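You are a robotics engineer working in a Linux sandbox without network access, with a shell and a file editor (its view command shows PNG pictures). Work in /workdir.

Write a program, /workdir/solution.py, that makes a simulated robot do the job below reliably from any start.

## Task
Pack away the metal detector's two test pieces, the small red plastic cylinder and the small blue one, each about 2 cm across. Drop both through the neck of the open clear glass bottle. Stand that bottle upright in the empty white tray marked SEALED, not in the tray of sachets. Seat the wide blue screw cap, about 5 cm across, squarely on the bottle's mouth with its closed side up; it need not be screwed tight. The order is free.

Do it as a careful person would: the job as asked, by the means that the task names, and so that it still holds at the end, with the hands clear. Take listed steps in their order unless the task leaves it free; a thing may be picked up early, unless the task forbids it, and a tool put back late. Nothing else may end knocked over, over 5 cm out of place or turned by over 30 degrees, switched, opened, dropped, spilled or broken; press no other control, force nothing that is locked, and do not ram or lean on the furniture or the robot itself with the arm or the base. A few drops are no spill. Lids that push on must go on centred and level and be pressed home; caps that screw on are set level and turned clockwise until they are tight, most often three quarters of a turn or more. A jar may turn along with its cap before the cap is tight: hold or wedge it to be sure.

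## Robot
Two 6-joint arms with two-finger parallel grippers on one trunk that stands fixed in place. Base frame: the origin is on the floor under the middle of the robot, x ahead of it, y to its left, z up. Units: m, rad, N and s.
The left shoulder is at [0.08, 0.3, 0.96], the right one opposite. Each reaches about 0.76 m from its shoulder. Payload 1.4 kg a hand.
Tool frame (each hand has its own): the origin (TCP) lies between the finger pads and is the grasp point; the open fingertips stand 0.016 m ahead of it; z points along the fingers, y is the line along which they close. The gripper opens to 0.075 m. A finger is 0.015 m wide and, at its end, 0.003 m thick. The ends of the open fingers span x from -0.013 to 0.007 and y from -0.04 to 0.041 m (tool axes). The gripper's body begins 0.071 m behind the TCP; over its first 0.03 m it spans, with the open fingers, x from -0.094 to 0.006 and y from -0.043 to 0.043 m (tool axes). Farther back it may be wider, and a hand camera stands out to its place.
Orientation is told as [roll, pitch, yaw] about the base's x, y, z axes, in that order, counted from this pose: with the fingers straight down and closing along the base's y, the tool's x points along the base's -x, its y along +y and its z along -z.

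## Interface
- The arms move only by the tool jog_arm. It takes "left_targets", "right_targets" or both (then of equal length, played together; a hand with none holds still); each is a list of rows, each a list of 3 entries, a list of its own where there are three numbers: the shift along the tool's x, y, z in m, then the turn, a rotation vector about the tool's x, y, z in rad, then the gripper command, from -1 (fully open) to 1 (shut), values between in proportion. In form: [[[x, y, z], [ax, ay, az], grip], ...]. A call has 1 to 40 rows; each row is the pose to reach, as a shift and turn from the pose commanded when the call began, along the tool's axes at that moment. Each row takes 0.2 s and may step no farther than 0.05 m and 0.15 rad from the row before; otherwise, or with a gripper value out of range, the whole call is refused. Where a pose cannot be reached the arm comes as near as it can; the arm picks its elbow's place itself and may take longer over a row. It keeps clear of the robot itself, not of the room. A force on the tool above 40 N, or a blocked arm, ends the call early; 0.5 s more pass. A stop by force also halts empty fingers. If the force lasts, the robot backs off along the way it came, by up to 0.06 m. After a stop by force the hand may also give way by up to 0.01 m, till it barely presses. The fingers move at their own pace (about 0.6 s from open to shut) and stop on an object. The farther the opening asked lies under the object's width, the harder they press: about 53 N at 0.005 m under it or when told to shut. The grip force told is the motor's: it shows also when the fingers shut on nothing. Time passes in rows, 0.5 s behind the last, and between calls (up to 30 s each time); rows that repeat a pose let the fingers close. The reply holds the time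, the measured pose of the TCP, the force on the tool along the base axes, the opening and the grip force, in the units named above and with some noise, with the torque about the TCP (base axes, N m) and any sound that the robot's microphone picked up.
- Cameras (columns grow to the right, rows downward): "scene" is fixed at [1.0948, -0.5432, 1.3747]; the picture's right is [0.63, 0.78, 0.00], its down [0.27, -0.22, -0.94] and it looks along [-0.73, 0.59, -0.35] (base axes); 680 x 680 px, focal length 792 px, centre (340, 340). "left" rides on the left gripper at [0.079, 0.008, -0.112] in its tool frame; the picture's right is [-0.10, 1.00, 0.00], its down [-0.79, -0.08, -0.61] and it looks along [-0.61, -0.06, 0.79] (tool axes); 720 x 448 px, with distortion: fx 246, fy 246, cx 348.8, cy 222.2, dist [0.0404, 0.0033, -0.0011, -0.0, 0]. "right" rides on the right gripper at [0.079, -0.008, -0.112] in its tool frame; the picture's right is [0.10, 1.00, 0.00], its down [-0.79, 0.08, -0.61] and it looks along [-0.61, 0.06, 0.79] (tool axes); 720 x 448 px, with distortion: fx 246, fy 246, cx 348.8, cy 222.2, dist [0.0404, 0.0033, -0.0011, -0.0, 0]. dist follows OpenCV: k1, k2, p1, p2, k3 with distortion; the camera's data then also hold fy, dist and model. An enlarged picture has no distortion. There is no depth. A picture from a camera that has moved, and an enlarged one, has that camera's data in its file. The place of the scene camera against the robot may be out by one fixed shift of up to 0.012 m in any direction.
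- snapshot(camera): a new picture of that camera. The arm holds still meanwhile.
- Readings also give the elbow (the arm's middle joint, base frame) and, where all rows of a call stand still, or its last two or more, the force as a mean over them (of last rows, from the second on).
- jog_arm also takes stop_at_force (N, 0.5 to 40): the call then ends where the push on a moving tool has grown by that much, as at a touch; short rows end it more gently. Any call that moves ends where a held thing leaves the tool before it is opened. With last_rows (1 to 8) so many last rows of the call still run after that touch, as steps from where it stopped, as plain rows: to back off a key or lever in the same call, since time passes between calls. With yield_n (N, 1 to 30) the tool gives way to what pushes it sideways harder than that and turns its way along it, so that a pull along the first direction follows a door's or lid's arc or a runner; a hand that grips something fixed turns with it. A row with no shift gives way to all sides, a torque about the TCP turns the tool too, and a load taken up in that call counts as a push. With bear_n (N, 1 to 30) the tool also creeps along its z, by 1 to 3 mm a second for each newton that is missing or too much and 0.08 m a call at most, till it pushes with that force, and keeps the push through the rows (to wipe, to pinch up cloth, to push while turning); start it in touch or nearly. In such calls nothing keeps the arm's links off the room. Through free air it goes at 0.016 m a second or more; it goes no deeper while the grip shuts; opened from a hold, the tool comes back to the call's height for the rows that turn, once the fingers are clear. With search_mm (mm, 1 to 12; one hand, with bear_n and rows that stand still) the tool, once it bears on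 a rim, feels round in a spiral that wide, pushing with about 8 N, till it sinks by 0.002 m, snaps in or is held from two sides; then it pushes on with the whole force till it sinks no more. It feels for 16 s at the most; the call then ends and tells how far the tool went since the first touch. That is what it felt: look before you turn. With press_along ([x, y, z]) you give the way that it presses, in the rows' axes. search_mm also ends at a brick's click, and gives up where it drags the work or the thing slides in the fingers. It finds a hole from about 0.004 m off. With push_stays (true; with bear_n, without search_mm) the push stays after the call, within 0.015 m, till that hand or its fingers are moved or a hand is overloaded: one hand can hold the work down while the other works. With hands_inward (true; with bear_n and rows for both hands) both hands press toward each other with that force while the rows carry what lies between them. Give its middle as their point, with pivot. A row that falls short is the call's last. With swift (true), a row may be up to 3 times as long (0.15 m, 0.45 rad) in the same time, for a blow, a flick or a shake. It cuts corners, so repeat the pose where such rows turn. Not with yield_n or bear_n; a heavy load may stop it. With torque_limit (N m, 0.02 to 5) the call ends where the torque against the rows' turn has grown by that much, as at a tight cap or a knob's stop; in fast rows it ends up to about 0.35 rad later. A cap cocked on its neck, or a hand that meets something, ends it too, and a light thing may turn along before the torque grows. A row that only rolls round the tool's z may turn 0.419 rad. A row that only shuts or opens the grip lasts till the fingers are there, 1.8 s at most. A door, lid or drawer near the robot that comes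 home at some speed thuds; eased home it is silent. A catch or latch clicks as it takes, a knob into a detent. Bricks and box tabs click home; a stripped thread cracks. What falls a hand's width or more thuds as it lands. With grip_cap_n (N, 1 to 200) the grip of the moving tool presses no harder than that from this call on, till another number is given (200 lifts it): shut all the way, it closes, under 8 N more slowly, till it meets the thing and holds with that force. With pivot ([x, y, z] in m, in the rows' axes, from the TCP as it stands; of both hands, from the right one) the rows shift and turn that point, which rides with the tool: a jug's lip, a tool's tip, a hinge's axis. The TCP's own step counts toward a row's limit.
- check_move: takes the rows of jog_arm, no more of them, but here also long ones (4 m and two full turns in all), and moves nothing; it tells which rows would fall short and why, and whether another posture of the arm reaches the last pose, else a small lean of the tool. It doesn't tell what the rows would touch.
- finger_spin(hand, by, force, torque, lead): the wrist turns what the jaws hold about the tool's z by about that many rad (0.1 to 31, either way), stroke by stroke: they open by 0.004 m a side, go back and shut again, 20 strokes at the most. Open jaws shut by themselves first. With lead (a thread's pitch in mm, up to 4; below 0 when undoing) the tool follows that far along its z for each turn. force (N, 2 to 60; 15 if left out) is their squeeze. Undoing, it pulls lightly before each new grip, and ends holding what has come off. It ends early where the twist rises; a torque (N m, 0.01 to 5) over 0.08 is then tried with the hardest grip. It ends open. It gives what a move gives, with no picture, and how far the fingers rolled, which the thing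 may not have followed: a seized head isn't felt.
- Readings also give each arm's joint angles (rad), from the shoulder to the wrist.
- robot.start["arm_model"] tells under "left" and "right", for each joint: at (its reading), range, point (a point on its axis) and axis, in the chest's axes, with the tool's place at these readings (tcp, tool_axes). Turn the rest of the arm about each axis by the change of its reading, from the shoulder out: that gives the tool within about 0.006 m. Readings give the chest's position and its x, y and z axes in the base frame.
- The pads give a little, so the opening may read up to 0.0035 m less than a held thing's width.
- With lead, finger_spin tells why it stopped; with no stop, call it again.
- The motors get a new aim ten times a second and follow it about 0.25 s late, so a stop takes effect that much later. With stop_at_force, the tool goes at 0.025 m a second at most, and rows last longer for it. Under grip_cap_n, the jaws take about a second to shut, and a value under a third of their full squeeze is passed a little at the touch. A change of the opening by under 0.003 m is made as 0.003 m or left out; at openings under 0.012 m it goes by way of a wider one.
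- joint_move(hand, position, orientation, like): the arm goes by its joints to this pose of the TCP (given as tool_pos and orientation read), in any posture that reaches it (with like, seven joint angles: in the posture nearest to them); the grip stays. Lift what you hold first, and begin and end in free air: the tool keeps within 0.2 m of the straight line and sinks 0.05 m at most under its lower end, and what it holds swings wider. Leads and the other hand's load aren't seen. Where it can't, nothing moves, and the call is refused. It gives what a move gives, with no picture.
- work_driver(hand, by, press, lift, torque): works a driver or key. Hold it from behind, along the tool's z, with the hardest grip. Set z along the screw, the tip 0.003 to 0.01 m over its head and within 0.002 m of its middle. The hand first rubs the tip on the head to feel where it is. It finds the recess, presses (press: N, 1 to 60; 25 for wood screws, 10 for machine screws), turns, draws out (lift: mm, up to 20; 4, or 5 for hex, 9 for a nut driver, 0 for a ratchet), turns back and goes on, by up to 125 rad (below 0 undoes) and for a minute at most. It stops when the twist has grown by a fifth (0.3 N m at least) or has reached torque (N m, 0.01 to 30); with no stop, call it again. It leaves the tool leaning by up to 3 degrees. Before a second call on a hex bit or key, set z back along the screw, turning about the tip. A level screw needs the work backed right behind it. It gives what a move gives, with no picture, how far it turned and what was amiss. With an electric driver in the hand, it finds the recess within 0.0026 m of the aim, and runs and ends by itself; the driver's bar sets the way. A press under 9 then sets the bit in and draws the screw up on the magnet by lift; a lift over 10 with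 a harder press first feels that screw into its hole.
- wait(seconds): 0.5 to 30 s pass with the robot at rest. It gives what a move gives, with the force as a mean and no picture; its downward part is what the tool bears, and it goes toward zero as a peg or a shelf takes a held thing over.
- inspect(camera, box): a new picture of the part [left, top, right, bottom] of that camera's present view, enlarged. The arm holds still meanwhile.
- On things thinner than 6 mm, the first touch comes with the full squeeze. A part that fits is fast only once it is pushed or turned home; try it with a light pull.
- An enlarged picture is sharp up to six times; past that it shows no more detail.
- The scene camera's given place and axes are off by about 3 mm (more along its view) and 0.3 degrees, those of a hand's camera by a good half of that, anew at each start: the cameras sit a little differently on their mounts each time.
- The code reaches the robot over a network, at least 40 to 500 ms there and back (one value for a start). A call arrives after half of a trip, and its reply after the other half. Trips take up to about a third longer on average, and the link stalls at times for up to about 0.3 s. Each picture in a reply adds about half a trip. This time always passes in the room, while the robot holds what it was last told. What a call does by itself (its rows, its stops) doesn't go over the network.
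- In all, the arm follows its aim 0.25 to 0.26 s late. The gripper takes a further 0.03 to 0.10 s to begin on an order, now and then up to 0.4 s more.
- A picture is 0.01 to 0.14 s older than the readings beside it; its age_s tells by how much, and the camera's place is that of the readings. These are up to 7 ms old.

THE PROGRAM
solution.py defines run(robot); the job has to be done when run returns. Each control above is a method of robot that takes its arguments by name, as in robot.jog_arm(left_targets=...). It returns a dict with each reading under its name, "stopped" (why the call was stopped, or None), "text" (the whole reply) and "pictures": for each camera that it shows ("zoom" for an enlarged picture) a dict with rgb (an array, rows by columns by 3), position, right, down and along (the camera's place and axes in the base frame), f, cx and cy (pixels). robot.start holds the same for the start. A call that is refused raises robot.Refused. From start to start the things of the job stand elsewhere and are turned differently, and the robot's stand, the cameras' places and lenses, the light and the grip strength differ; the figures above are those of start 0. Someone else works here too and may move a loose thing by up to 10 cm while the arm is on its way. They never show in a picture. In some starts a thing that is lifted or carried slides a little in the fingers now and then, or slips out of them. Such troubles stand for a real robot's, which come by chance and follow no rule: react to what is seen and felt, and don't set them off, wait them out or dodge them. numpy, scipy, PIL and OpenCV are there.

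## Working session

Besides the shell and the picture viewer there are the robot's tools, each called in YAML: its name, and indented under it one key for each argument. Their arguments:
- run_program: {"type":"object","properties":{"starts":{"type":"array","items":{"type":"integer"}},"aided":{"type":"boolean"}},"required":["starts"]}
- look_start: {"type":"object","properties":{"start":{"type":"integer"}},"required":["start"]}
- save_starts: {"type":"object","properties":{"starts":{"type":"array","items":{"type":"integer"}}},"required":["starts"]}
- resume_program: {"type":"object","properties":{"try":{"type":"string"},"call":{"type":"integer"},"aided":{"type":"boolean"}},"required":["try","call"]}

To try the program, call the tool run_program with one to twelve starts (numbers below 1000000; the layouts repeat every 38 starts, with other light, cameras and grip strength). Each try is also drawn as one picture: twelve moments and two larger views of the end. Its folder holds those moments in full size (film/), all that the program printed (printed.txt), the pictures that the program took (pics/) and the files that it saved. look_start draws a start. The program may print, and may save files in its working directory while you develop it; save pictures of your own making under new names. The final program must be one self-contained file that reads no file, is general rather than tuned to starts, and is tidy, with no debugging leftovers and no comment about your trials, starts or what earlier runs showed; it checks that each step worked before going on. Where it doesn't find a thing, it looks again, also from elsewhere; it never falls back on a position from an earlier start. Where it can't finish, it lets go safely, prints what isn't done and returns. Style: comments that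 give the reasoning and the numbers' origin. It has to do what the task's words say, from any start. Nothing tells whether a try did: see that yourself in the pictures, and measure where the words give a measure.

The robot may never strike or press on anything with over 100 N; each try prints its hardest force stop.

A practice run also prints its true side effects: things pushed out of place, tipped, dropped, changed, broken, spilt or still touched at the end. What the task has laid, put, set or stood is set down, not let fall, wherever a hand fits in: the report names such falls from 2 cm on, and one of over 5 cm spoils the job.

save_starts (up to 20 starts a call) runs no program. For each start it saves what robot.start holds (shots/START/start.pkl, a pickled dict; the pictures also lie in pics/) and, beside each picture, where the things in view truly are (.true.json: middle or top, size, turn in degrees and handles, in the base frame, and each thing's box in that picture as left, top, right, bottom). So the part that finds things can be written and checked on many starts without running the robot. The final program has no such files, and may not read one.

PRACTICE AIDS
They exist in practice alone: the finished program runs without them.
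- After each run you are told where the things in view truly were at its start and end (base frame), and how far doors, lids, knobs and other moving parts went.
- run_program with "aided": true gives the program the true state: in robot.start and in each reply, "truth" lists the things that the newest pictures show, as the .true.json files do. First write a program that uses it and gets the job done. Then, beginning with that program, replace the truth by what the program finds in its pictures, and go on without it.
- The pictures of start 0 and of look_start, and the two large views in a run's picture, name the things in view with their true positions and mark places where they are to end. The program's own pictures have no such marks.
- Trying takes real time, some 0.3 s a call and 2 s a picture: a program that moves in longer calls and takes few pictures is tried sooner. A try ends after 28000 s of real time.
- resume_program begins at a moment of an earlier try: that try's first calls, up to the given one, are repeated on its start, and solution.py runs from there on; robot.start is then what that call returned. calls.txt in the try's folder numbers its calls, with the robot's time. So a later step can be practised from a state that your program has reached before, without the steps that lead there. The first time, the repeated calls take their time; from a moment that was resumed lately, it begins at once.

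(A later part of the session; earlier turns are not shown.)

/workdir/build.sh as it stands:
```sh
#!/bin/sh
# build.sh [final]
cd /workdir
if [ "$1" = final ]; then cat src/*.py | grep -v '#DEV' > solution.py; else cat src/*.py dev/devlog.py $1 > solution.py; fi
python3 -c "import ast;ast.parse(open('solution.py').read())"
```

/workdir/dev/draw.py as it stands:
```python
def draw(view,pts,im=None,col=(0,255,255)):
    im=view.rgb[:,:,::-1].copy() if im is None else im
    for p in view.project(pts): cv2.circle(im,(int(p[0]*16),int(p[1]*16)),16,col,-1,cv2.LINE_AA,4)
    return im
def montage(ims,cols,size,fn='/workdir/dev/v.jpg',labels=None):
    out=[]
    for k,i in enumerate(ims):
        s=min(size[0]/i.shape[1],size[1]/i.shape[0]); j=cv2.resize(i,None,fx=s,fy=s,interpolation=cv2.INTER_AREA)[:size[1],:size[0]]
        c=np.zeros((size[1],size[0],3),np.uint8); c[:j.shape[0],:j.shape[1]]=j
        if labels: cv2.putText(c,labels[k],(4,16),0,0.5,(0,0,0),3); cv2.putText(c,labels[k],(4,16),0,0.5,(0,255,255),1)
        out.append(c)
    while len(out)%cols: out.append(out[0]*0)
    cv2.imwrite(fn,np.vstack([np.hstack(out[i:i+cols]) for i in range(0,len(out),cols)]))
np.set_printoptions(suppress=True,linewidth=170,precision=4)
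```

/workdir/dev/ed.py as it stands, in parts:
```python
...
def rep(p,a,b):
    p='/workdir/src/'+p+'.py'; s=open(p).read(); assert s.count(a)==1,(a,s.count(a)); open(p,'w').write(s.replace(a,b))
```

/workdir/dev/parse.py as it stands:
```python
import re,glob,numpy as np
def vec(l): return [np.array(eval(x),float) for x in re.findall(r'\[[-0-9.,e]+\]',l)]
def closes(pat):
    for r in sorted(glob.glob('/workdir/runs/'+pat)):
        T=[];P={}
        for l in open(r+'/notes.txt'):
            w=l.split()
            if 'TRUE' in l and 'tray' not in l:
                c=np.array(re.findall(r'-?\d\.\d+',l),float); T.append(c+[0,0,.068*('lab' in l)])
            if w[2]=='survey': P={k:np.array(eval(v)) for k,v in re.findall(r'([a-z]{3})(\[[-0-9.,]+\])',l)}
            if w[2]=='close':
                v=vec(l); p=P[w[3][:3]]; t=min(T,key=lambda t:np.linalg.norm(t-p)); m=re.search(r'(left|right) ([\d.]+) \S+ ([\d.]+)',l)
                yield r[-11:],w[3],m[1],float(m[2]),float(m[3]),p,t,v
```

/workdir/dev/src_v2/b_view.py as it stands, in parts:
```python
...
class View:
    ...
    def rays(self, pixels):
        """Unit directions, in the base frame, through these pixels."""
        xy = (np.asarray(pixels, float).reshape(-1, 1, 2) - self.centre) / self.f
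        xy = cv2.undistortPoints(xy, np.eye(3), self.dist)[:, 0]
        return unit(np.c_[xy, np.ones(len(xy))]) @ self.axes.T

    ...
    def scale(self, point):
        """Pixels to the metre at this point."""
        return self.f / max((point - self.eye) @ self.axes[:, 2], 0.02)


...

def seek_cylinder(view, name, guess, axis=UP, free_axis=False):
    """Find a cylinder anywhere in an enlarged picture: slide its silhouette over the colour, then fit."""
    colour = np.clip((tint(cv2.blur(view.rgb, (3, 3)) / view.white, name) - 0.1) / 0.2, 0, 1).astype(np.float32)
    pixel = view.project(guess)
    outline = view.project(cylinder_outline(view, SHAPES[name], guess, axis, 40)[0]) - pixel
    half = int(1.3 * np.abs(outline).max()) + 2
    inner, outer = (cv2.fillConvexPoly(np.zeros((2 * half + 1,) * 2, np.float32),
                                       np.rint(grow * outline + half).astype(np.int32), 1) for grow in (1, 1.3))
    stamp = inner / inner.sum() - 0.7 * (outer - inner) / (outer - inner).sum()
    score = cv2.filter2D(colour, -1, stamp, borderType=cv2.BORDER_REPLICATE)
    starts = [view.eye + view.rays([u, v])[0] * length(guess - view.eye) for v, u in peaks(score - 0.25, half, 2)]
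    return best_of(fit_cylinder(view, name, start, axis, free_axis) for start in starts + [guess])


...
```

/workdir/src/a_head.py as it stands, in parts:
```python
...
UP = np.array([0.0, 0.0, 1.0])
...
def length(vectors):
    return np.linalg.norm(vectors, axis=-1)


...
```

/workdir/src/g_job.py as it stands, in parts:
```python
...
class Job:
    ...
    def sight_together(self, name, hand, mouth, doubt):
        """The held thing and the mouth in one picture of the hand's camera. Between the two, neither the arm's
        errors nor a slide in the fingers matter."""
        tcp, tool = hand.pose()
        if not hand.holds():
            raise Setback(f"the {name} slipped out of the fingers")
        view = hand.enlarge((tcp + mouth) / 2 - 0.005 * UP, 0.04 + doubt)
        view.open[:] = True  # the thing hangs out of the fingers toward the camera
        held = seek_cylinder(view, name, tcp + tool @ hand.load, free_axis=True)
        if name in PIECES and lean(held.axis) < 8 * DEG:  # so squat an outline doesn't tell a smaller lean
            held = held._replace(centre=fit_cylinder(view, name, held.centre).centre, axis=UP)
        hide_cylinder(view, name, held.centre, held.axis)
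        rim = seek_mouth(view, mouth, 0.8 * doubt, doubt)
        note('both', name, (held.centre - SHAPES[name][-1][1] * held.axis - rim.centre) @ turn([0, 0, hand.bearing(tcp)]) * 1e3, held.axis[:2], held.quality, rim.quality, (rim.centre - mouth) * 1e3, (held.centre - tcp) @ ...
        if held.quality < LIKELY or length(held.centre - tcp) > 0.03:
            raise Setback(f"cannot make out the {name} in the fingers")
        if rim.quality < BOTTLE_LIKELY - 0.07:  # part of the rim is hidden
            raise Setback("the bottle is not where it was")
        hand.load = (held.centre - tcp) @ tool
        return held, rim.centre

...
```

```bash
cd /workdir && python3 dev/margins.py '031*'; grep -E 'both|setback|plan|grip|TRUE test' runs/031_start85/notes.txt | cut -c1-200; grep -h trayq runs/031*/notes.txt | awk '{print $4}' | paste - - | sort | head -5
```

```text
76 bq0.53 cb0.62 c0.88 err11 h0.85 r0.60 tray0.42/0.42 g5 00000 in 1.0/0.9 1.1/1.1 low [11] w [-0.6]
77 bq0.57 cb0.61 c0.88 err4 h0.75 r0.51 tray0.28/0.28 g3 00000 in 1.3/1.1 1.2/1.2 low [11] w [-2.6]
78 bq0.52 cb0.59 c0.88 err8 h0.72 r0.51 tray0.07/0.29 g3 000001 in 1.2/0.6 1.3/0.8 low [14] w [0.7]
79 bq0.61 cb0.64 c0.71 err18 h0.76 r0.51 tray0.50/0.53 g10 00000 in 1.4/1.2 1.2/0.8 low [9] w [0.4]
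80 bq0.62 cb0.66 c0.90 err9 h0.83 r0.58 tray0.40/0.41 g4 000000 in 1.3/1.1 1.4/1.3 low [9] w [0.3]
81 bq0.56 cb0.60 c0.94 err7 h0.77 r0.61 tray0.39/0.42 g2 000000 in 1.4/1.2 1.4/1.4 low [14] w [0.2]
82 bq0.53 cb0.56 c0.92 err12 h0.73 r0.53 tray0.42/0.42 g5 00000 in 1.4/0.8 1.1/0.5 low [14] w [-0.5]
83 bq0.47 cb0.61 c0.90 err8 h0.60 r0.54 tray0.40/0.41 g4 00000 in 1.3/1.2 1.2/1.1 low [15] w [-0.8]
84 bq0.61 cb0.61 c0.50 err9 h0.76 r0.66 tray0.49/0.50 g3 00000 in 1.6/1.3 1.4/1.3 low [7] w [-0.0]
85 bq0.64 cb0.47 c0.88 err9 h0.63 r0.52 tray0.33/0.34 g2 000000 in 1.1/0.8 1.1/1.1 low [6] w [-0.1]
7 t16   TRUE test piece (0.531 0.222 0.891) 0
7 t16   TRUE test piece (0.631 0.241 0.891) 0
20 t16 plan bottle True left 72 0.193 [0.556,-0.028,1.02]
30 t41 grip bottle 0.0355 [-0.088,-0.225,-0.871] [-6.8,1.5,-4.0]
68 t72 plan blue piece True left 54 0.462 [0.557,-0.021,1.039]
77 t97 grip blue piece 0.0222 [-0.03,0.15,0.913] [0.6,0.6,-2.0]
82 t107   TRUE test piece (0.561 -0.019 1.046) 2
83 t107 both blue piece [-15.6,48.4,38.2] [0.0,0.0] 0.895 0.603 [-1.4,-0.9,1.9] [-0.1,46.6,-22.2]
83 t107 setback cannot make out the blue piece in the fingers
102 t134   TRUE test piece (0.514 0.148 0.891) 0
116 t134 plan blue piece True right 47 0.211 [0.557,-0.021,1.039]
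126 t159 grip blue piece 0.0229 [0.7,1.6,-0.9] [2.0,-8.5,-3.4]
131 t170   TRUE test piece (0.557 -0.013 1.058) 1
132 t170 both blue piece [2.4,5.9,23.2] [0.0,0.0] 0.764 0.651 [1.6,-5.3,-1.6] [6.5,-0.5,4.5]
134 t173 both blue piece [-1.9,-0.7,8.7] [0.0,0.0] 0.650 0.598 [0.379,0.103,0.099] [5.9,-0.3,3.6]
136 t177 both blue piece [1.5,2.0,6.9] [0.0,0.0] 0.666 0.587 [-0.245,0.219,0.267] [5.5,-0.2,4.0]
138 t180 both blue piece [-0.7,-0.2,9.4] [0.0,0.0] 0.628 0.627 [0.179,-0.313,-0.49] [6.1,-0.4,4.1]
146 t192   TRUE test piece (0.551 -0.005 0.900) 0
163 t192 plan red piece True left 51 0.303 [0.557,-0.022,1.039]
172 t220 grip red piece 0.0229 [1.2,-0.1,1.9] [3.1,-1.0,-1.8]
177 t230   TRUE test piece (0.557 -0.017 1.054) 1
178 t230 both red piece [-2.6,1.8,22.5] [0.0,0.0] 0.906 0.565 [0.9,-2.2,3.4] [9.0,-0.1,5.9]
180 t234 both red piece [-6.6,2.8,0.2] [0.0,0.0] 0.686 0.522 [-0.263,-0.208,0.351] [13.3,1.2,-0.8]
182 t238 both red piece [7.2,-3.4,15.0] [0.0,0.0] 0.923 0.588 [0.1,0.8,-2.2] [10.3,0.0,6.6]
184 t242 both red piece [0.8,1.9,2.9] [0.0,0.0] 0.802 0.610 [0.5,-1.2,2.1] [8.4,-0.0,5.4]
186 t246 both red piece [-0.8,0.4,4.9] [0.0,0.0] 0.768 0.568 [-0.388,0.646,-0.101] [8.5,0.1,6.2]
188 t249 both red piece [-0.3,-1.0,9.4] [0.0,0.0] 0.641 0.559 [-0.172,-0.076,-0.03] [8.4,0.2,5.8]
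196 t261   TRUE test piece (0.569 -0.028 0.900) 90
208 t261 plan cap True left 51 0.359 [0.556,-0.02,1.041]
217 t286 grip cap 0.0462 [1.232,-1.197,-0.315] [2.9,4.2,-2.1]
223 t296 both cap [1.3,-0.4,19.0] [0.029,-0.012] 0.734 0.570 [1.0,0.9,2.5] [5.2,-0.3,5.1]
226 t301 both cap [-5.4,0.8,6.2] [0.009,-0.008] 0.808 0.639 [3.7,-2.0,-1.2] [5.1,0.2,4.5]
229 t305 both cap [4.2,-1.2,7.0] [0.012,-0.013] 0.790 0.579 [-3.8,2.3,1.8] [5.1,0.0,4.3]
232 t309 both cap [0.7,-1.2,12.7] [0.009,-0.012] 0.789 0.581 [0.149,0.25,-0.388] [5.1,0.2,4.4]
235 t313 both cap [-0.6,1.4,9.9] [0.008,-0.01] 0.775 0.566 [-0.416,-0.353,0.448] [5.0,0.2,4.4]
238 t317 both cap [-0.5,0.4,9.9] [0.01,-0.011] 0.754 0.557 [0.278,-0.195,-0.56] [5.0,-0.1,4.3]
0.075	0.669
0.282	0.530
0.323	0.432
0.325	0.326
0.326	0.287
```

```bash
cd /workdir && cat dev/lib.py | head -40; grep -E 'close|plan' runs/031_start84/notes.txt | cut -c1-200; grep -E 'tray|survey' runs/031_start78/notes.txt | cut -c1-160; grep -E 'tray|survey' runs/031_start77/notes.txt | cut -c1-160; ls runs/031_start85/pics | head -60 | tr '\n' ' '
```

```text
import pickle,time,glob,sys,os,json
for f in sorted(glob.glob('/workdir/src/*.py'))+['/workdir/dev/draw.py']: exec(compile(open(f).read(),f,'exec'))
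def mk(d):
    v=View.__new__(View); v.__dict__.update(d); v.open=v.open.copy(); return v
def last(start): return sorted(glob.glob(f'/workdir/runs/*_start{start}'))[-1]
def load(run): return pickle.load(open(run+'/log.pkl','rb'))
def note(*a,**k): pass
21 t18 plan bottle True right 54 0.000 [0.578,-0.289,1.02]
25 t39 close bottle right [1.3,-3.5,-0.5] [0.0,0.0,1.0] 0.611 twist [2.0,-0.5,-2.4]
69 t85 plan red piece True right 47 0.191 [0.575,-0.289,1.039]
73 t105 close red piece right [2.9,1.3,1.0] [0.0,0.0,1.0] 0.925 twist [2.2,-0.5,-2.6]
111 t144 plan blue piece True right 42 2.122 [0.58,-0.288,1.039]
115 t169 close blue piece right [-7.1,0.9,0.4] [0.0,0.0,1.0] 0.501 twist [2.1,-0.5,-2.5]
118 t172 close blue piece right [-8.5,2.9,1.2] [0.0,0.0,1.0] 0.645 twist [2.2,-0.8,-2.3]
157 t219 plan cap True right 47 0.030 [0.579,-0.288,1.041]
161 t242 close cap right [4.5,-7.3,-1.0] [0.0,0.0,1.0] 0.899 twist [2.1,-0.4,-2.7]
7 t17   TRUE tray (0.494 -0.157 0.900) 0
23 t17 trayq 0.446 [0.496,-0.158,0.92]
23 t17 trayq 0.325 [0.52,0.55,0.91]
24 t17 survey 0 () [0.638,0.14,1.016] red([0.447,0.11,0.892] [0.0,0.0,1.0] 1.801) blu([0.458,0.016,0.891] [0.0,0.0,1.0] 1.821) cap([0.486,0.174,0.888] [0.0,0.0,
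39 t56 trayq 0.457 [0.502,-0.158,0.92]
39 t56 tray [0.502,-0.158,0.92] [0.496,-0.158,0.92]
73 t82 trayq 0.409 [0.499,-0.158,0.92]
73 t82 trayq 0.323 [0.524,0.55,0.91]
74 t82 survey 0 () [0.505,-0.15,1.02] red([0.447,0.11,0.892] [0.0,0.0,1.0] 1.811) blu([0.458,0.016,0.891] [0.0,0.0,1.0] 1.813) cap([0.487,0.174,0.888] [0.0,0.0,
111 t140 trayq 0.432 [0.499,-0.158,0.92]
111 t140 trayq 0.325 [0.524,0.55,0.91]
119 t140 survey 0 () [0.505,-0.151,1.02] blu([0.458,0.016,0.892] [0.0,0.0,1.0] 1.788) cap([0.487,0.173,0.89] [0.0,0.0,1.0] 0.935) ([0.0,0.0,0.0] [-0.004,-0.0,0.
151 t203 trayq 0.326 [0.502,-0.158,0.92]
151 t203 trayq 0.326 [0.524,0.55,0.91]
159 t203 survey 0 () [0.507,-0.15,1.02] cap([0.491,0.174,0.893] [0.0,0.0,1.0] 0.921) ([0.0,0.0,0.0] [0.0,0.0,0.006] [0.004,0.0,-0.012])
162 t225   TRUE tray (0.520 0.550 0.895) 0
194 t270 trayq 0.287 [0.502,-0.162,0.92]
194 t270 trayq 0.327 [0.52,0.55,0.91]
197 t270 survey 0 (empty tray) [0.505,-0.151,1.02]  ([0.0,0.0,0.0] [0.0,0.0,0.006] [0.004,0.0,-0.012])
204 t282 trayq 0.518 [0.502,-0.158,0.92]
204 t282 trayq 0.075 [0.514,0.509,0.91]
204 t282 survey 1 () [0.505,-0.151,1.02]  ([0.0,0.0,0.0] [0.0,0.0,0.0] [0.004,0.0,-0.012])
7 t16   TRUE tray (0.515 -0.107 0.900) 0
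20 t16 trayq 0.585 [0.518,-0.11,0.92]
20 t16 trayq 0.282 [0.524,0.548,0.91]
21 t16 survey 0 () [0.7,0.078,1.016] red([0.46,0.089,0.891] [0.0,0.0,1.0] 1.882) blu([0.533,0.085,0.892] [0.0,0.0,1.0] 1.844) cap([0.526,0.249,0.89] [0.0,0.0,1.
36 t45 trayq 0.530 [0.518,-0.11,0.92]
36 t45 tray [0.518,-0.11,0.92] [0.518,-0.11,0.92]
68 t69 trayq 0.537 [0.518,-0.11,0.92]
68 t69 trayq 0.281 [0.524,0.548,0.91]
69 t69 survey 0 () [0.524,-0.106,1.02] red([0.46,0.088,0.892] [0.0,0.0,1.0] 1.870) blu([0.533,0.085,0.892] [0.0,0.0,1.0] 1.840) cap([0.526,0.249,0.891] [0.0,0.0
103 t114 trayq 0.488 [0.518,-0.108,0.92]
103 t114 trayq 0.280 [0.524,0.548,0.91]
109 t114 survey 0 () [0.524,-0.105,1.02] blu([0.533,0.085,0.893] [0.0,0.0,1.0] 1.842) cap([0.526,0.25,0.891] [0.0,0.0,1.0] 2.839) ([-0.004,0.002,-0.003] [-0.004
147 t169 trayq 0.481 [0.518,-0.11,0.92]
147 t169 trayq 0.282 [0.524,0.548,0.91]
154 t169 survey 0 () [0.523,-0.108,1.02] cap([0.526,0.249,0.893] [0.0,0.0,1.0] 2.829) ([-0.003,0.002,-0.002] [-0.006,-0.007,0.002] [0.01,0.005,-0.002])
157 t186   TRUE tray (0.520 0.550 0.895) 0
193 t230 trayq 0.475 [0.516,-0.109,0.92]
193 t230 trayq 0.280 [0.524,0.548,0.91]
197 t230 survey 0 () [0.523,-0.107,1.02]  ([-0.003,0.002,-0.002] [-0.006,-0.007,0.002] [0.01,0.005,-0.002])
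000_left.json 000_left.png 000_right.json 000_right.png 000_scene.json 000_scene.png 010_left.json 010_left.png 011_right.json 011_right.png 012_scene.json 012_scene.png 013_zoom.json 013_zoom.png 014_zoom.json 014_zoom.png 015_zoom.json 015_zoom.png 016_zoom.json 016_zoom.png 017_zoom.json 017_zoom.png 018_zoom.json 018_zoom.png 019_zoom.json 019_zoom.png 020_zoom.json 020_zoom.png 021_zoom.json 021_zoom.png 022_zoom.json 022_zoom.png 023_zoom.json 023_zoom.png 028_left.json 028_left.png 029_zoom.json 029_zoom.png 041_right.json 041_right.png 042_scene.json 042_scene.png 066_left.json 066_left.png 067_right.json 067_right.png 068_scene.json 068_scene.png 069_zoom.json 069_zoom.png 070_zoom.json 070_zoom.png 071_zoom.json 071_zoom.png 072_zoom.json 072_zoom.png 073_zoom.json 073_zoom.png 074_zoom.json 074_zoom.png 
```

```bash
cd /workdir && ls runs/031_start85/pics | grep png | tr '\n' ' ' | cut -c400-900; echo; ls runs/031_start84/pics | grep png | tr '\n' ' ' | cut -c600-1100; cat dev/draw.py
```

```text
75_zoom.png 076_zoom.png 077_zoom.png 078_zoom.png 079_zoom.png 084_left.png 085_zoom.png 098_left.png 099_zoom.png 121_left.png 122_right.png 123_scene.png 124_zoom.png 125_zoom.png 126_zoom.png 127_zoom.png 128_zoom.png 129_zoom.png 130_zoom.png 131_zoom.png 132_zoom.png 133_zoom.png 134_zoom.png 135_zoom.png 139_right.png 140_zoom.png 153_right.png 154_zoom.png 157_zoom.png 159_zoom.png 161_zoom.png 170_left.png 171_right.png 172_scene.png 173_zoom.png 174_zoom.png 175_zoom.png 176_zoom.png 17

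9_zoom.png 120_zoom.png 121_zoom.png 122_zoom.png 123_zoom.png 124_zoom.png 125_zoom.png 126_zoom.png 127_zoom.png 129_zoom.png 130_zoom.png 131_zoom.png 132_zoom.png 133_zoom.png 134_zoom.png 138_right.png 139_zoom.png 141_right.png 142_zoom.png 158_right.png 159_zoom.png 161_zoom.png 163_zoom.png 173_left.png 174_right.png 175_scene.png 176_zoom.png 177_zoom.png 178_zoom.png 179_zoom.png 180_zoom.png 181_zoom.png 182_zoom.png 183_zoom.png 185_zoom.png 186_zoom.png 187_zoom.png 190_right.png 191
def draw(view,pts,im=None,col=(0,255,255)):
    im=view.rgb[:,:,::-1].copy() if im is None else im
    for p in view.project(pts): cv2.circle(im,(int(p[0]*16),int(p[1]*16)),16,col,-1,cv2.LINE_AA,4)
    return im
def montage(ims,cols,size,fn='/workdir/dev/v.jpg',labels=None):
    out=[]
    for k,i in enumerate(ims):
        s=min(size[0]/i.shape[1],size[1]/i.shape[0]); j=cv2.resize(i,None,fx=s,fy=s,interpolation=cv2.INTER_AREA)[:size[1],:size[0]]
        c=np.zeros((size[1],size[0],3),np.uint8); c[:j.shape[0],:j.shape[1]]=j
        if labels: cv2.putText(c,labels[k],(4,16),0,0.5,(0,0,0),3); cv2.putText(c,labels[k],(4,16),0,0.5,(0,255,255),1)
        out.append(c)
    while len(out)%cols: out.append(out[0]*0)
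    cv2.imwrite(fn,np.vstack([np.hstack(out[i:i+cols]) for i in range(0,len(out),cols)]))
np.set_printoptions(suppress=True,linewidth=170,precision=4)
```

```bash
cd /workdir && python3 -c "
exec(open('dev/lib.py').read())
montage([cv2.imread(f) for f in ['runs/031_start85/pics/099_zoom.png','runs/031_start85/pics/029_zoom.png','runs/031_start84/pics/139_zoom.png','runs/031_start84/pics/142_zoom.png']],2,(480,400))"
```

```text
(no output)
```

View /workdir/dev/v.jpg

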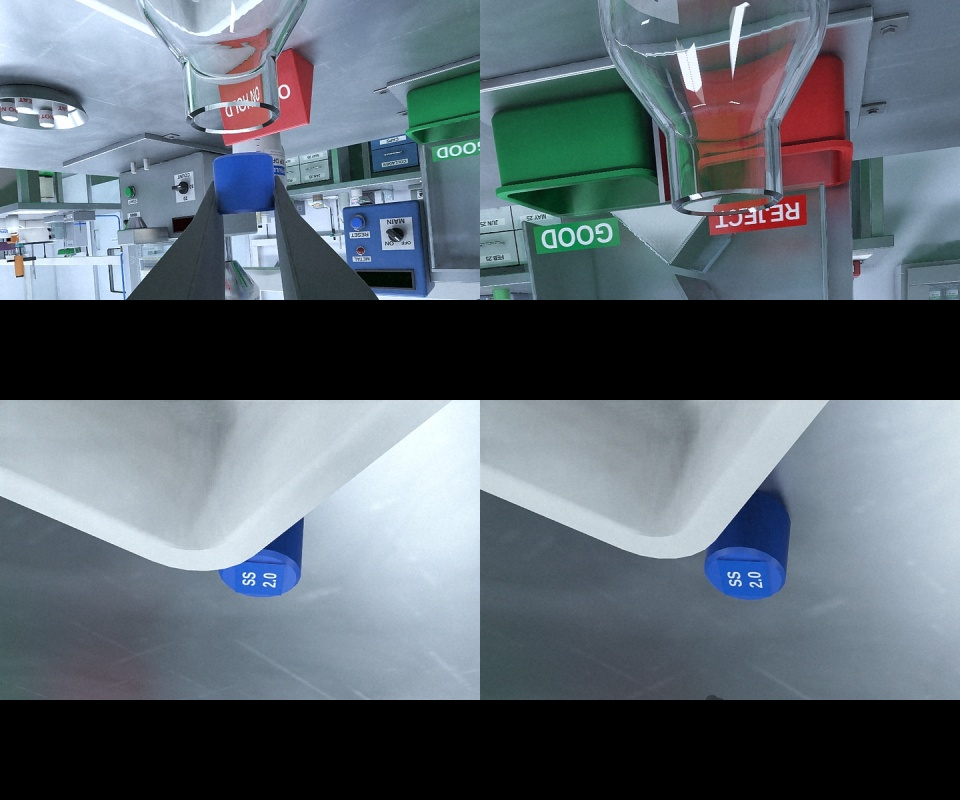

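```bash
cd /workdir && cat dev/ed.py && python3 - <<'E'
exec(open('dev/ed.py').read())
rep('b_view','''def seek_cylinder(view, name, guess, axis=UP, free_axis=False):
    """Find a cylinder anywhere in an enlarged picture: slide its silhouette over the colour, then fit."""''','''def seek_cylinder(view, name, guess, axis=UP, free_axis=False, doubt=0.025):
    """Find a cylinder in an enlarged picture: slide its silhouette over the colour, then fit. It is sought no
    farther from the guess than the doubt, since the room holds other red and blue things."""''')
rep('b_view','''    starts = [view.eye + view.rays([u, v])[0]''','''    score *= length(np.indices(view.size).T - pixel) < doubt * view.scale(guess)
    starts = [view.eye + view.rays([u, v])[0]''')
rep('g_job','''held = seek_cylinder(view, name, tcp + tool @ hand.load, free_axis=True)''','''held = seek_cylinder(view, name, tcp + tool @ hand.load, free_axis=True, doubt=0.015)''')
E
grep -n "seek_cylinder" src/*.py | cut -c1-170
```

```text
def sub(p,a,b,new):
    p='/workdir/src/'+p+'.py'; s=open(p).read(); i=s.index(a); j=s.index(b,i) if b else len(s); open(p,'w').write(s[:i]+new+s[j:])
def rep(p,a,b):
    p='/workdir/src/'+p+'.py'; s=open(p).read(); assert s.count(a)==1,(a,s.count(a)); open(p,'w').write(s.replace(a,b))
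src/b_view.py:212:def seek_cylinder(view, name, guess, axis=UP, free_axis=False, doubt=0.025):
src/f_survey.py:25:            fits = [seek_cylinder(view, name, guess, axis, free_axis) for axis in axes]
src/g_job.py:40:            fit = seek_cylinder(hand.enlarge(place, 0.045), name, place, axis, free_axis=name in self.astray)
src/g_job.py:130:        held = seek_cylinder(view, name, tcp + tool @ hand.load, free_axis=True, doubt=0.015)
src/g_job.py:149:        seen = seek_cylinder(view, "cap", cap.centre, cap.axis)
```

```bash
cd /workdir && ./build.sh
```

```text
(no output)
```

run_program:
  starts: [85,86,87,88,89,90,91,92,93,94]
  aided: true

```text
start 85: the program ran to its end; ended at 244 s after 195 calls; force stops 0; side effects: none; picture: runs/032_start85/film.png
truly, at the start (base frame, m): test piece middle [0.531, 0.222, 0.891], turned 94.0 degrees; lab bottle middle [0.766, 0.188, 0.948], turned 8.0 degrees; test piece middle [0.631, 0.241, 0.891], turned 81.0 degrees; tray middle [0.559, -0.027, 0.9], turned 92.0 degrees; cap middle [0.58, 0.291, 0.893], turned 90.0 degrees; powder sachet middle [0.579, 0.396, 0.888], turned 89.0 degrees; powder sachet middle [0.577, 0.467, 0.888], turned 88.0 degrees; powder sachet middle [0.577, 0.467, 0.896], turned 87.0 degrees; desiccant canister middle [0.629, -0.381, 0.894], turned 80.0 degrees; desiccant canister middle [0.628, -0.422, 0.894], turned -72.0 degrees; desiccant dish middle [0.65, -0.4, 0.891], turned 90.0 degrees; powder sachet middle [0.664, 0.396, 0.896], turned 92.0 degrees; desiccant canister middle [0.671, -0.381, 0.894], turned 66.0 degrees; powder sachet middle [0.577, 0.534, 0.888], turned 93.0 degrees; powder sachet middle [0.577, 0.534, 0.896], turned 90.0 degrees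; tray middle [0.62, 0.5, 0.895], turned -90.0 degrees
truly, at the end (base frame, m): lab bottle middle [0.552, -0.021, 0.952], turned -16.0 degrees; tray middle [0.559, -0.027, 0.9], turned 92.0 degrees; cap middle [0.552, -0.021, 1.017], turned 39.0 degrees
truly, parts that move: metal detector reject flap turns from 0 (shut) to 50 (open) degrees: -0 at the start, -0 to -0 on the way, -0 at the end; tag printer print key slides from 0 (shut) to 3 (open) mm: -0 at the start, -0 to -0 on the way, -0 at the end
Done.

start 86: the program ran to its end; ended at 327 s after 206 calls; force stops 0; side effects: none; picture: runs/032_start86/film.png
truly, at the start (base frame, m): test piece middle [0.56, 0.066, 0.891], turned -64.0 degrees; lab bottle middle [0.736, 0.026, 0.948], turned -58.0 degrees; test piece middle [0.619, 0.05, 0.891], turned -92.0 degrees; tray middle [0.576, -0.194, 0.9], turned -1.0 degrees; cap middle [0.58, 0.151, 0.893], turned 90.0 degrees; powder sachet middle [0.579, 0.296, 0.888], turned 89.0 degrees; powder sachet middle [0.577, 0.367, 0.888], turned 88.0 degrees; powder sachet middle [0.577, 0.367, 0.896], turned 87.0 degrees; powder sachet middle [0.577, 0.434, 0.888], turned 93.0 degrees; powder sachet middle [0.577, 0.434, 0.896], turned 90.0 degrees; tray middle [0.62, 0.4, 0.895], turned -90.0 degrees; powder sachet middle [0.664, 0.296, 0.896], turned 92.0 degrees; powder sachet middle [0.576, 0.503, 0.888], turned 91.0 degrees; powder sachet middle [0.665, 0.365, 0.888], turned 89.0 degrees; powder sachet middle [0.665, 0.365, 0.896], turned 90.0 degrees; desiccant canister middle [0.629, -0.481, 0.894], turned 80.0 degrees
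truly, at the end (base frame, m): lab bottle middle [0.556, -0.192, 0.952], turned -82.0 degrees; tray middle [0.576, -0.194, 0.9], turned -1.0 degrees; cap middle [0.556, -0.192, 1.017], turned 61.0 degrees
truly, parts that move: metal detector reject flap turns from 0 (shut) to 50 (open) degrees: -0 at the start, -0 to -0 on the way, -0 at the end; metal detector main switch turns from 0 (shut) to 90 (open) degrees: 0 at the start, 0 to 0 on the way, 0 at the end
Done.

start 87: the program ran to its end; ended at 385 s after 298 calls; force stops 0; side effects: none; picture: runs/032_start87/film.png
truly, at the start (base frame, m): test piece middle [0.548, 0.196, 0.891], turned -64.0 degrees; lab bottle middle [0.689, 0.224, 0.948], turned 96.0 degrees; test piece middle [0.553, 0.105, 0.891], turned 6.0 degrees; tray middle [0.624, -0.107, 0.9], turned 54.0 degrees; cap middle [0.58, 0.265, 0.893], turned 90.0 degrees; desiccant canister middle [0.629, -0.381, 0.894], turned 80.0 degrees; powder sachet middle [0.577, 0.467, 0.896], turned 87.0 degrees; desiccant canister middle [0.628, -0.422, 0.894], turned -72.0 degrees; desiccant dish middle [0.65, -0.4, 0.891], turned 90.0 degrees; desiccant canister middle [0.671, -0.381, 0.894], turned 66.0 degrees; powder sachet middle [0.577, 0.534, 0.888], turned 93.0 degrees; powder sachet middle [0.577, 0.534, 0.896], turned 90.0 degrees; desiccant canister middle [0.671, -0.421, 0.894], turned -154.0 degrees; tray middle [0.62, 0.5, 0.895], turned -90.0 degrees; powder sachet middle [0.665, 0.465, 0.888], turned 89.0 degrees; powder sachet middle [0.665, 0.465, 0.896], turned 90.0 degrees
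truly, at the end (base frame, m): lab bottle middle [0.592, -0.11, 0.952], turned 66.0 degrees; tray middle [0.624, -0.107, 0.9], turned 54.0 degrees; cap middle [0.592, -0.11, 1.017], turned 54.0 degrees
truly, parts that move: metal detector reject flap turns from 0 (shut) to 50 (open) degrees: -0 at the start, -0 to -0 on the way, -0 at the end
Done.

start 88: the program ran to its end; ended at 353 s after 306 calls; force stops 0; side effects: none; picture: runs/032_start88/film.png
truly, at the start (base frame, m): test piece middle [0.673, 0.036, 0.891], turned -19.0 degrees; lab bottle middle [0.711, 0.148, 0.948], turned 176.0 degrees; test piece middle [0.585, 0.057, 0.891], turned -145.0 degrees; tray middle [0.68, -0.177, 0.9], turned -122.0 degrees; cap middle [0.63, 0.132, 0.893], turned 90.0 degrees; powder sachet middle [0.629, 0.396, 0.888], turned 89.0 degrees; powder sachet middle [0.627, 0.467, 0.896], turned 87.0 degrees; powder sachet middle [0.627, 0.467, 0.888], turned 88.0 degrees; desiccant canister middle [0.679, -0.381, 0.894], turned 80.0 degrees; desiccant canister middle [0.678, -0.422, 0.894], turned -72.0 degrees; desiccant dish middle [0.7, -0.4, 0.891], turned 90.0 degrees; powder sachet middle [0.627, 0.534, 0.896], turned 90.0 degrees; powder sachet middle [0.627, 0.534, 0.888], turned 93.0 degrees; powder sachet middle [0.714, 0.396, 0.896], turned 92.0 degrees; desiccant canister middle [0.721, -0.381, 0.894], turned 66.0 degrees; tray middle [0.67, 0.5, 0.895], turned -90.0 degrees
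truly, at the end (base frame, m): lab bottle middle [0.634, -0.196, 0.952], turned 141.0 degrees; tray middle [0.68, -0.177, 0.9], turned -122.0 degrees; cap middle [0.634, -0.196, 1.017], turned 61.0 degrees
truly, parts that move: metal detector reject flap turns from 0 (shut) to 50 (open) degrees: -0 at the start, -0 to -0 on the way, -0 at the end
Done.

start 89: the program ran to its end; ended at 339 s after 271 calls; force stops 0; side effects: none; picture: runs/032_start89/film.png
truly, at the start (base frame, m): test piece middle [0.658, 0.072, 0.891], turned -85.0 degrees; lab bottle middle [0.72, 0.099, 0.948], turned 180.0 degrees; test piece middle [0.591, 0.134, 0.891], turned 117.0 degrees; tray middle [0.653, -0.178, 0.9], turned 73.0 degrees; cap middle [0.63, 0.206, 0.893], turned 90.0 degrees; powder sachet middle [0.627, 0.417, 0.896], turned 87.0 degrees; powder sachet middle [0.627, 0.484, 0.888], turned 93.0 degrees; powder sachet middle [0.627, 0.484, 0.896], turned 90.0 degrees; desiccant canister middle [0.679, -0.431, 0.894], turned 80.0 degrees; tray middle [0.67, 0.45, 0.895], turned -90.0 degrees; desiccant canister middle [0.678, -0.472, 0.894], turned -72.0 degrees; desiccant dish middle [0.7, -0.45, 0.891], turned 90.0 degrees; powder sachet middle [0.715, 0.415, 0.888], turned 89.0 degrees; powder sachet middle [0.715, 0.415, 0.896], turned 90.0 degrees; powder sachet middle [0.626, 0.553, 0.888], turned 91.0 degrees; desiccant canister middle [0.721, -0.431, 0.894], turned 66.0 degrees
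truly, at the end (base frame, m): lab bottle middle [0.621, -0.194, 0.952], turned 145.0 degrees; tray middle [0.653, -0.178, 0.9], turned 73.0 degrees; cap middle [0.621, -0.194, 1.017], turned 55.0 degrees
truly, parts that move: metal detector reject flap turns from 0 (shut) to 50 (open) degrees: -0 at the start, -0 to -0 on the way, -0 at the end; tag printer print key slides from 0 (shut) to 3 (open) mm: -0 at the start, -0 to -0 on the way, -0 at the end; metal detector main switch turns from 0 (shut) to 90 (open) degrees: 0 at the start, 0 to 0 on the way, 0 at the end
Done.

start 90: the program ran to its end; ended at 242 s after 203 calls; force stops 0; side effects: none; picture: runs/032_start90/film.png
truly, at the start (base frame, m): test piece middle [0.56, -0.132, 0.891], turned 29.0 degrees; lab bottle middle [0.719, -0.002, 0.948], turned 127.0 degrees; test piece middle [0.638, -0.145, 0.891], turned 12.0 degrees; tray middle [0.59, -0.338, 0.9], turned -3.0 degrees; cap middle [0.58, 0.039, 0.893], turned 90.0 degrees; powder sachet middle [0.577, 0.367, 0.888], turned 88.0 degrees; powder sachet middle [0.577, 0.367, 0.896], turned 87.0 degrees; powder sachet middle [0.577, 0.434, 0.896], turned 90.0 degrees; tray middle [0.62, 0.4, 0.895], turned -90.0 degrees; powder sachet middle [0.664, 0.296, 0.896], turned 92.0 degrees; powder sachet middle [0.576, 0.503, 0.888], turned 91.0 degrees; powder sachet middle [0.665, 0.365, 0.888], turned 89.0 degrees; powder sachet middle [0.665, 0.365, 0.896], turned 90.0 degrees; desiccant canister middle [0.629, -0.481, 0.894], turned 80.0 degrees; powder sachet middle [0.664, 0.434, 0.888], turned 89.0 degrees; powder sachet middle [0.664, 0.434, 0.896], turned 89.0 degrees
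truly, at the end (base frame, m): lab bottle middle [0.579, -0.344, 0.952], turned 99.0 degrees; tray middle [0.59, -0.338, 0.9], turned -3.0 degrees; cap middle [0.579, -0.344, 1.017], turned 52.0 degrees
truly, parts that move: metal detector reject flap turns from 0 (shut) to 50 (open) degrees: -0 at the start, -0 to -0 on the way, -0 at the end; metal detector main switch turns from 0 (shut) to 90 (open) degrees: 0 at the start, 0 to 0 on the way, 0 at the end; metal detector reset button slides from 0 (shut) to 3 (open) mm: -0 at the start, -0 to -0 on the way, -0 at the end
Done.

start 91: the program ran to its end; ended at 285 s after 198 calls; force stops 0; side effects: none; picture: runs/032_start91/film.png
truly, at the start (base frame, m): test piece middle [0.638, -0.097, 0.891], turned 14.0 degrees; lab bottle middle [0.717, -0.071, 0.948], turned -74.0 degrees; test piece middle [0.603, 0.04, 0.891], turned -1.0 degrees; tray middle [0.639, -0.288, 0.9], turned -44.0 degrees; cap middle [0.589, 0.1, 0.893], turned 90.0 degrees; powder sachet middle [0.629, 0.296, 0.888], turned 89.0 degrees; powder sachet middle [0.627, 0.367, 0.888], turned 88.0 degrees; powder sachet middle [0.627, 0.367, 0.896], turned 87.0 degrees; powder sachet middle [0.627, 0.434, 0.896], turned 90.0 degrees; tray middle [0.67, 0.4, 0.895], turned -90.0 degrees; powder sachet middle [0.626, 0.503, 0.888], turned 91.0 degrees; desiccant canister middle [0.679, -0.481, 0.894], turned 80.0 degrees; desiccant canister middle [0.678, -0.522, 0.894], turned -72.0 degrees; desiccant dish middle [0.7, -0.5, 0.891], turned 90.0 degrees; desiccant canister middle [0.721, -0.481, 0.894], turned 66.0 degrees; powder sachet middle [0.711, 0.504, 0.888], turned 88.0 degrees
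truly, at the end (base frame, m): lab bottle middle [0.612, -0.278, 0.952], turned -90.0 degrees; tray middle [0.639, -0.288, 0.9], turned -44.0 degrees; cap middle [0.612, -0.278, 1.017], turned 55.0 degrees
truly, parts that move: metal detector reject flap turns from 0 (shut) to 50 (open) degrees: -0 at the start, -0 to -0 on the way, -0 at the end; metal detector main switch turns from 0 (shut) to 90 (open) degrees: 0 at the start, 0 to 0 on the way, 0 at the end; metal detector reset button slides from 0 (shut) to 3 (open) mm: -0 at the start, -0 to -0 on the way, -0 at the end
Done.

start 92: the program ran to its end; ended at 268 s after 230 calls; force stops 0; side effects: none; picture: runs/032_start92/film.png
truly, at the start (base frame, m): test piece middle [0.563, -0.007, 0.891], turned -157.0 degrees; lab bottle middle [0.764, -0.087, 0.948], turned -175.0 degrees; test piece middle [0.675, -0.007, 0.891], turned -140.0 degrees; tray middle [0.601, -0.256, 0.9], turned 87.0 degrees; cap middle [0.614, 0.1, 0.893], turned 90.0 degrees; powder sachet middle [0.579, 0.296, 0.888], turned 89.0 degrees; powder sachet middle [0.577, 0.367, 0.888], turned 88.0 degrees; powder sachet middle [0.577, 0.367, 0.896], turned 87.0 degrees; powder sachet middle [0.577, 0.434, 0.888], turned 93.0 degrees; powder sachet middle [0.577, 0.434, 0.896], turned 90.0 degrees; tray middle [0.62, 0.4, 0.895], turned -90.0 degrees; powder sachet middle [0.664, 0.296, 0.888], turned 92.0 degrees; powder sachet middle [0.664, 0.296, 0.896], turned 92.0 degrees; powder sachet middle [0.576, 0.503, 0.888], turned 91.0 degrees; powder sachet middle [0.665, 0.365, 0.888], turned 89.0 degrees; powder sachet middle [0.665, 0.365, 0.896], turned 90.0 degrees
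truly, at the end (base frame, m): lab bottle middle [0.59, -0.254, 0.952], turned 180.0 degrees; tray middle [0.601, -0.256, 0.9], turned 87.0 degrees; cap middle [0.59, -0.254, 1.017], turned 59.0 degrees
truly, parts that move: metal detector main switch turns from 0 (shut) to 90 (open) degrees: 0 at the start, 0 to 0 on the way, 0 at the end; metal detector reject flap turns from 0 (shut) to 50 (open) degrees: -0 at the start, -0 to -0 on the way, -0 at the end; metal detector reset button slides from 0 (shut) to 3 (open) mm: -0 at the start, -0 to -0 on the way, -0 at the end
Trying again: the fingers did not close on the bottle.
Done.

start 93: the program ran to its end; ended at 191 s after 240 calls; force stops 0; side effects: lab bottle tipped; iron piece on the floor; lab bottle/cap lies loose on lab bottle, it isn't pressed or screwed on; lab bottle was dropped, not set down; picture: runs/032_start93/film.png
truly, at the start (base frame, m): test piece middle [0.491, 0.02, 0.891], turned -6.0 degrees; lab bottle middle [0.646, 0.137, 0.948], turned -109.0 degrees; test piece middle [0.466, 0.116, 0.891], turned 36.0 degrees; tray middle [0.561, -0.144, 0.9], turned 87.0 degrees; cap middle [0.48, 0.22, 0.893], turned 90.0 degrees; desiccant canister middle [0.529, -0.331, 0.894], turned 80.0 degrees; powder sachet middle [0.479, 0.446, 0.888], turned 89.0 degrees; desiccant dish middle [0.55, -0.35, 0.891], turned 90.0 degrees; desiccant canister middle [0.571, -0.331, 0.894], turned 66.0 degrees; powder sachet middle [0.477, 0.517, 0.888], turned 88.0 degrees; powder sachet middle [0.477, 0.517, 0.896], turned 87.0 degrees; powder sachet middle [0.564, 0.446, 0.888], turned 92.0 degrees; powder sachet middle [0.564, 0.446, 0.896], turned 92.0 degrees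; pill bottle middle [0.53, -0.53, 0.929], turned 46.0 degrees; tray middle [0.52, 0.55, 0.895], turned -90.0 degrees; powder sachet middle [0.477, 0.584, 0.888], turned 93.0 degrees
truly, at the end (base frame, m): test piece middle [0.491, -0.004, 0.891], turned -12.0 degrees; lab bottle middle [0.527, 0.04, 0.914], turned 114.0 degrees; tray middle [0.561, -0.144, 0.9], turned 87.0 degrees; cap middle [0.48, 0.22, 0.893], turned 90.0 degrees; desiccant canister middle [0.529, -0.331, 0.894], turned 80.0 degrees; desiccant canister middle [0.528, -0.372, 0.894], turned -72.0 degrees; desiccant dish middle [0.55, -0.35, 0.891], turned 90.0 degrees; desiccant canister middle [0.571, -0.331, 0.894], turned 66.0 degrees; powder sachet middle [0.479, 0.446, 0.888], turned 89.0 degrees; desiccant canister middle [0.571, -0.371, 0.894], turned -154.0 degrees; powder sachet middle [0.564, 0.446, 0.896], turned 92.0 degrees; powder sachet middle [0.564, 0.446, 0.888], turned 92.0 degrees; bottle cap middle [0.53, -0.53, 0.973], turned 46.0 degrees; powder sachet middle [0.477, 0.517, 0.896], turned 87.0 degrees; powder sachet middle [0.477, 0.517, 0.888], turned 88.0 degrees; pill bottle middle [0.53, -0.53, 0.929], turned 46.0 degrees
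truly, parts that move: metal detector reject flap turns from 0 (shut) to 50 (open) degrees: -0 at the start, -0 to -0 on the way, -0 at the end; metal detector main switch turns from 0 (shut) to 90 (open) degrees: 0 at the start, 0 to 0 on the way, 0 at the end; metal detector reset button slides from 0 (shut) to 3 (open) mm: -0 at the start, -0 to -0 on the way, -0 at the end
Trying again: the left arm fell short of its aim.
Giving up: cannot find the bottle or the red piece.
Not done: the red piece is not in the bottle; the blue piece is not in the bottle; the bottle is not in the SEALED tray; the cap is not seated.

start 94: the program ran to its end; ended at 254 s after 201 calls; force stops 0; side effects: none; picture: runs/032_start94/film.png
truly, at the start (base frame, m): test piece middle [0.498, -0.153, 0.891], turned 62.0 degrees; lab bottle middle [0.646, 0.005, 0.948], turned -113.0 degrees; test piece middle [0.522, -0.07, 0.891], turned -2.0 degrees; tray middle [0.56, -0.305, 0.9], turned 90.0 degrees; cap middle [0.53, 0.025, 0.893], turned 90.0 degrees; powder sachet middle [0.529, 0.296, 0.888], turned 89.0 degrees; powder sachet middle [0.527, 0.434, 0.896], turned 90.0 degrees; tray middle [0.57, 0.4, 0.895], turned -90.0 degrees; powder sachet middle [0.526, 0.503, 0.888], turned 91.0 degrees; powder sachet middle [0.614, 0.434, 0.888], turned 89.0 degrees; powder sachet middle [0.614, 0.434, 0.896], turned 89.0 degrees; desiccant canister middle [0.579, -0.481, 0.894], turned 80.0 degrees; desiccant dish middle [0.6, -0.5, 0.891], turned 90.0 degrees; desiccant canister middle [0.578, -0.522, 0.894], turned -72.0 degrees; desiccant canister middle [0.621, -0.481, 0.894], turned 66.0 degrees; powder sachet middle [0.611, 0.504, 0.888],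 turned 88.0 degrees
truly, at the end (base frame, m): lab bottle middle [0.555, -0.3, 0.952], turned -141.0 degrees; tray middle [0.56, -0.305, 0.9], turned 90.0 degrees; cap middle [0.555, -0.3, 1.017], turned 55.0 degrees
truly, parts that move: metal detector reject flap turns from 0 (shut) to 50 (open) degrees: -0 at the start, -0 to -0 on the way, -0 at the end; metal detector main switch turns from 0 (shut) to 90 (open) degrees: 0 at the start, 0 to 0 on the way, 0 at the end; metal detector reset button slides from 0 (shut) to 3 (open) mm: -0 at the start, -0 to -0 on the way, -0 at the end
Done.
```

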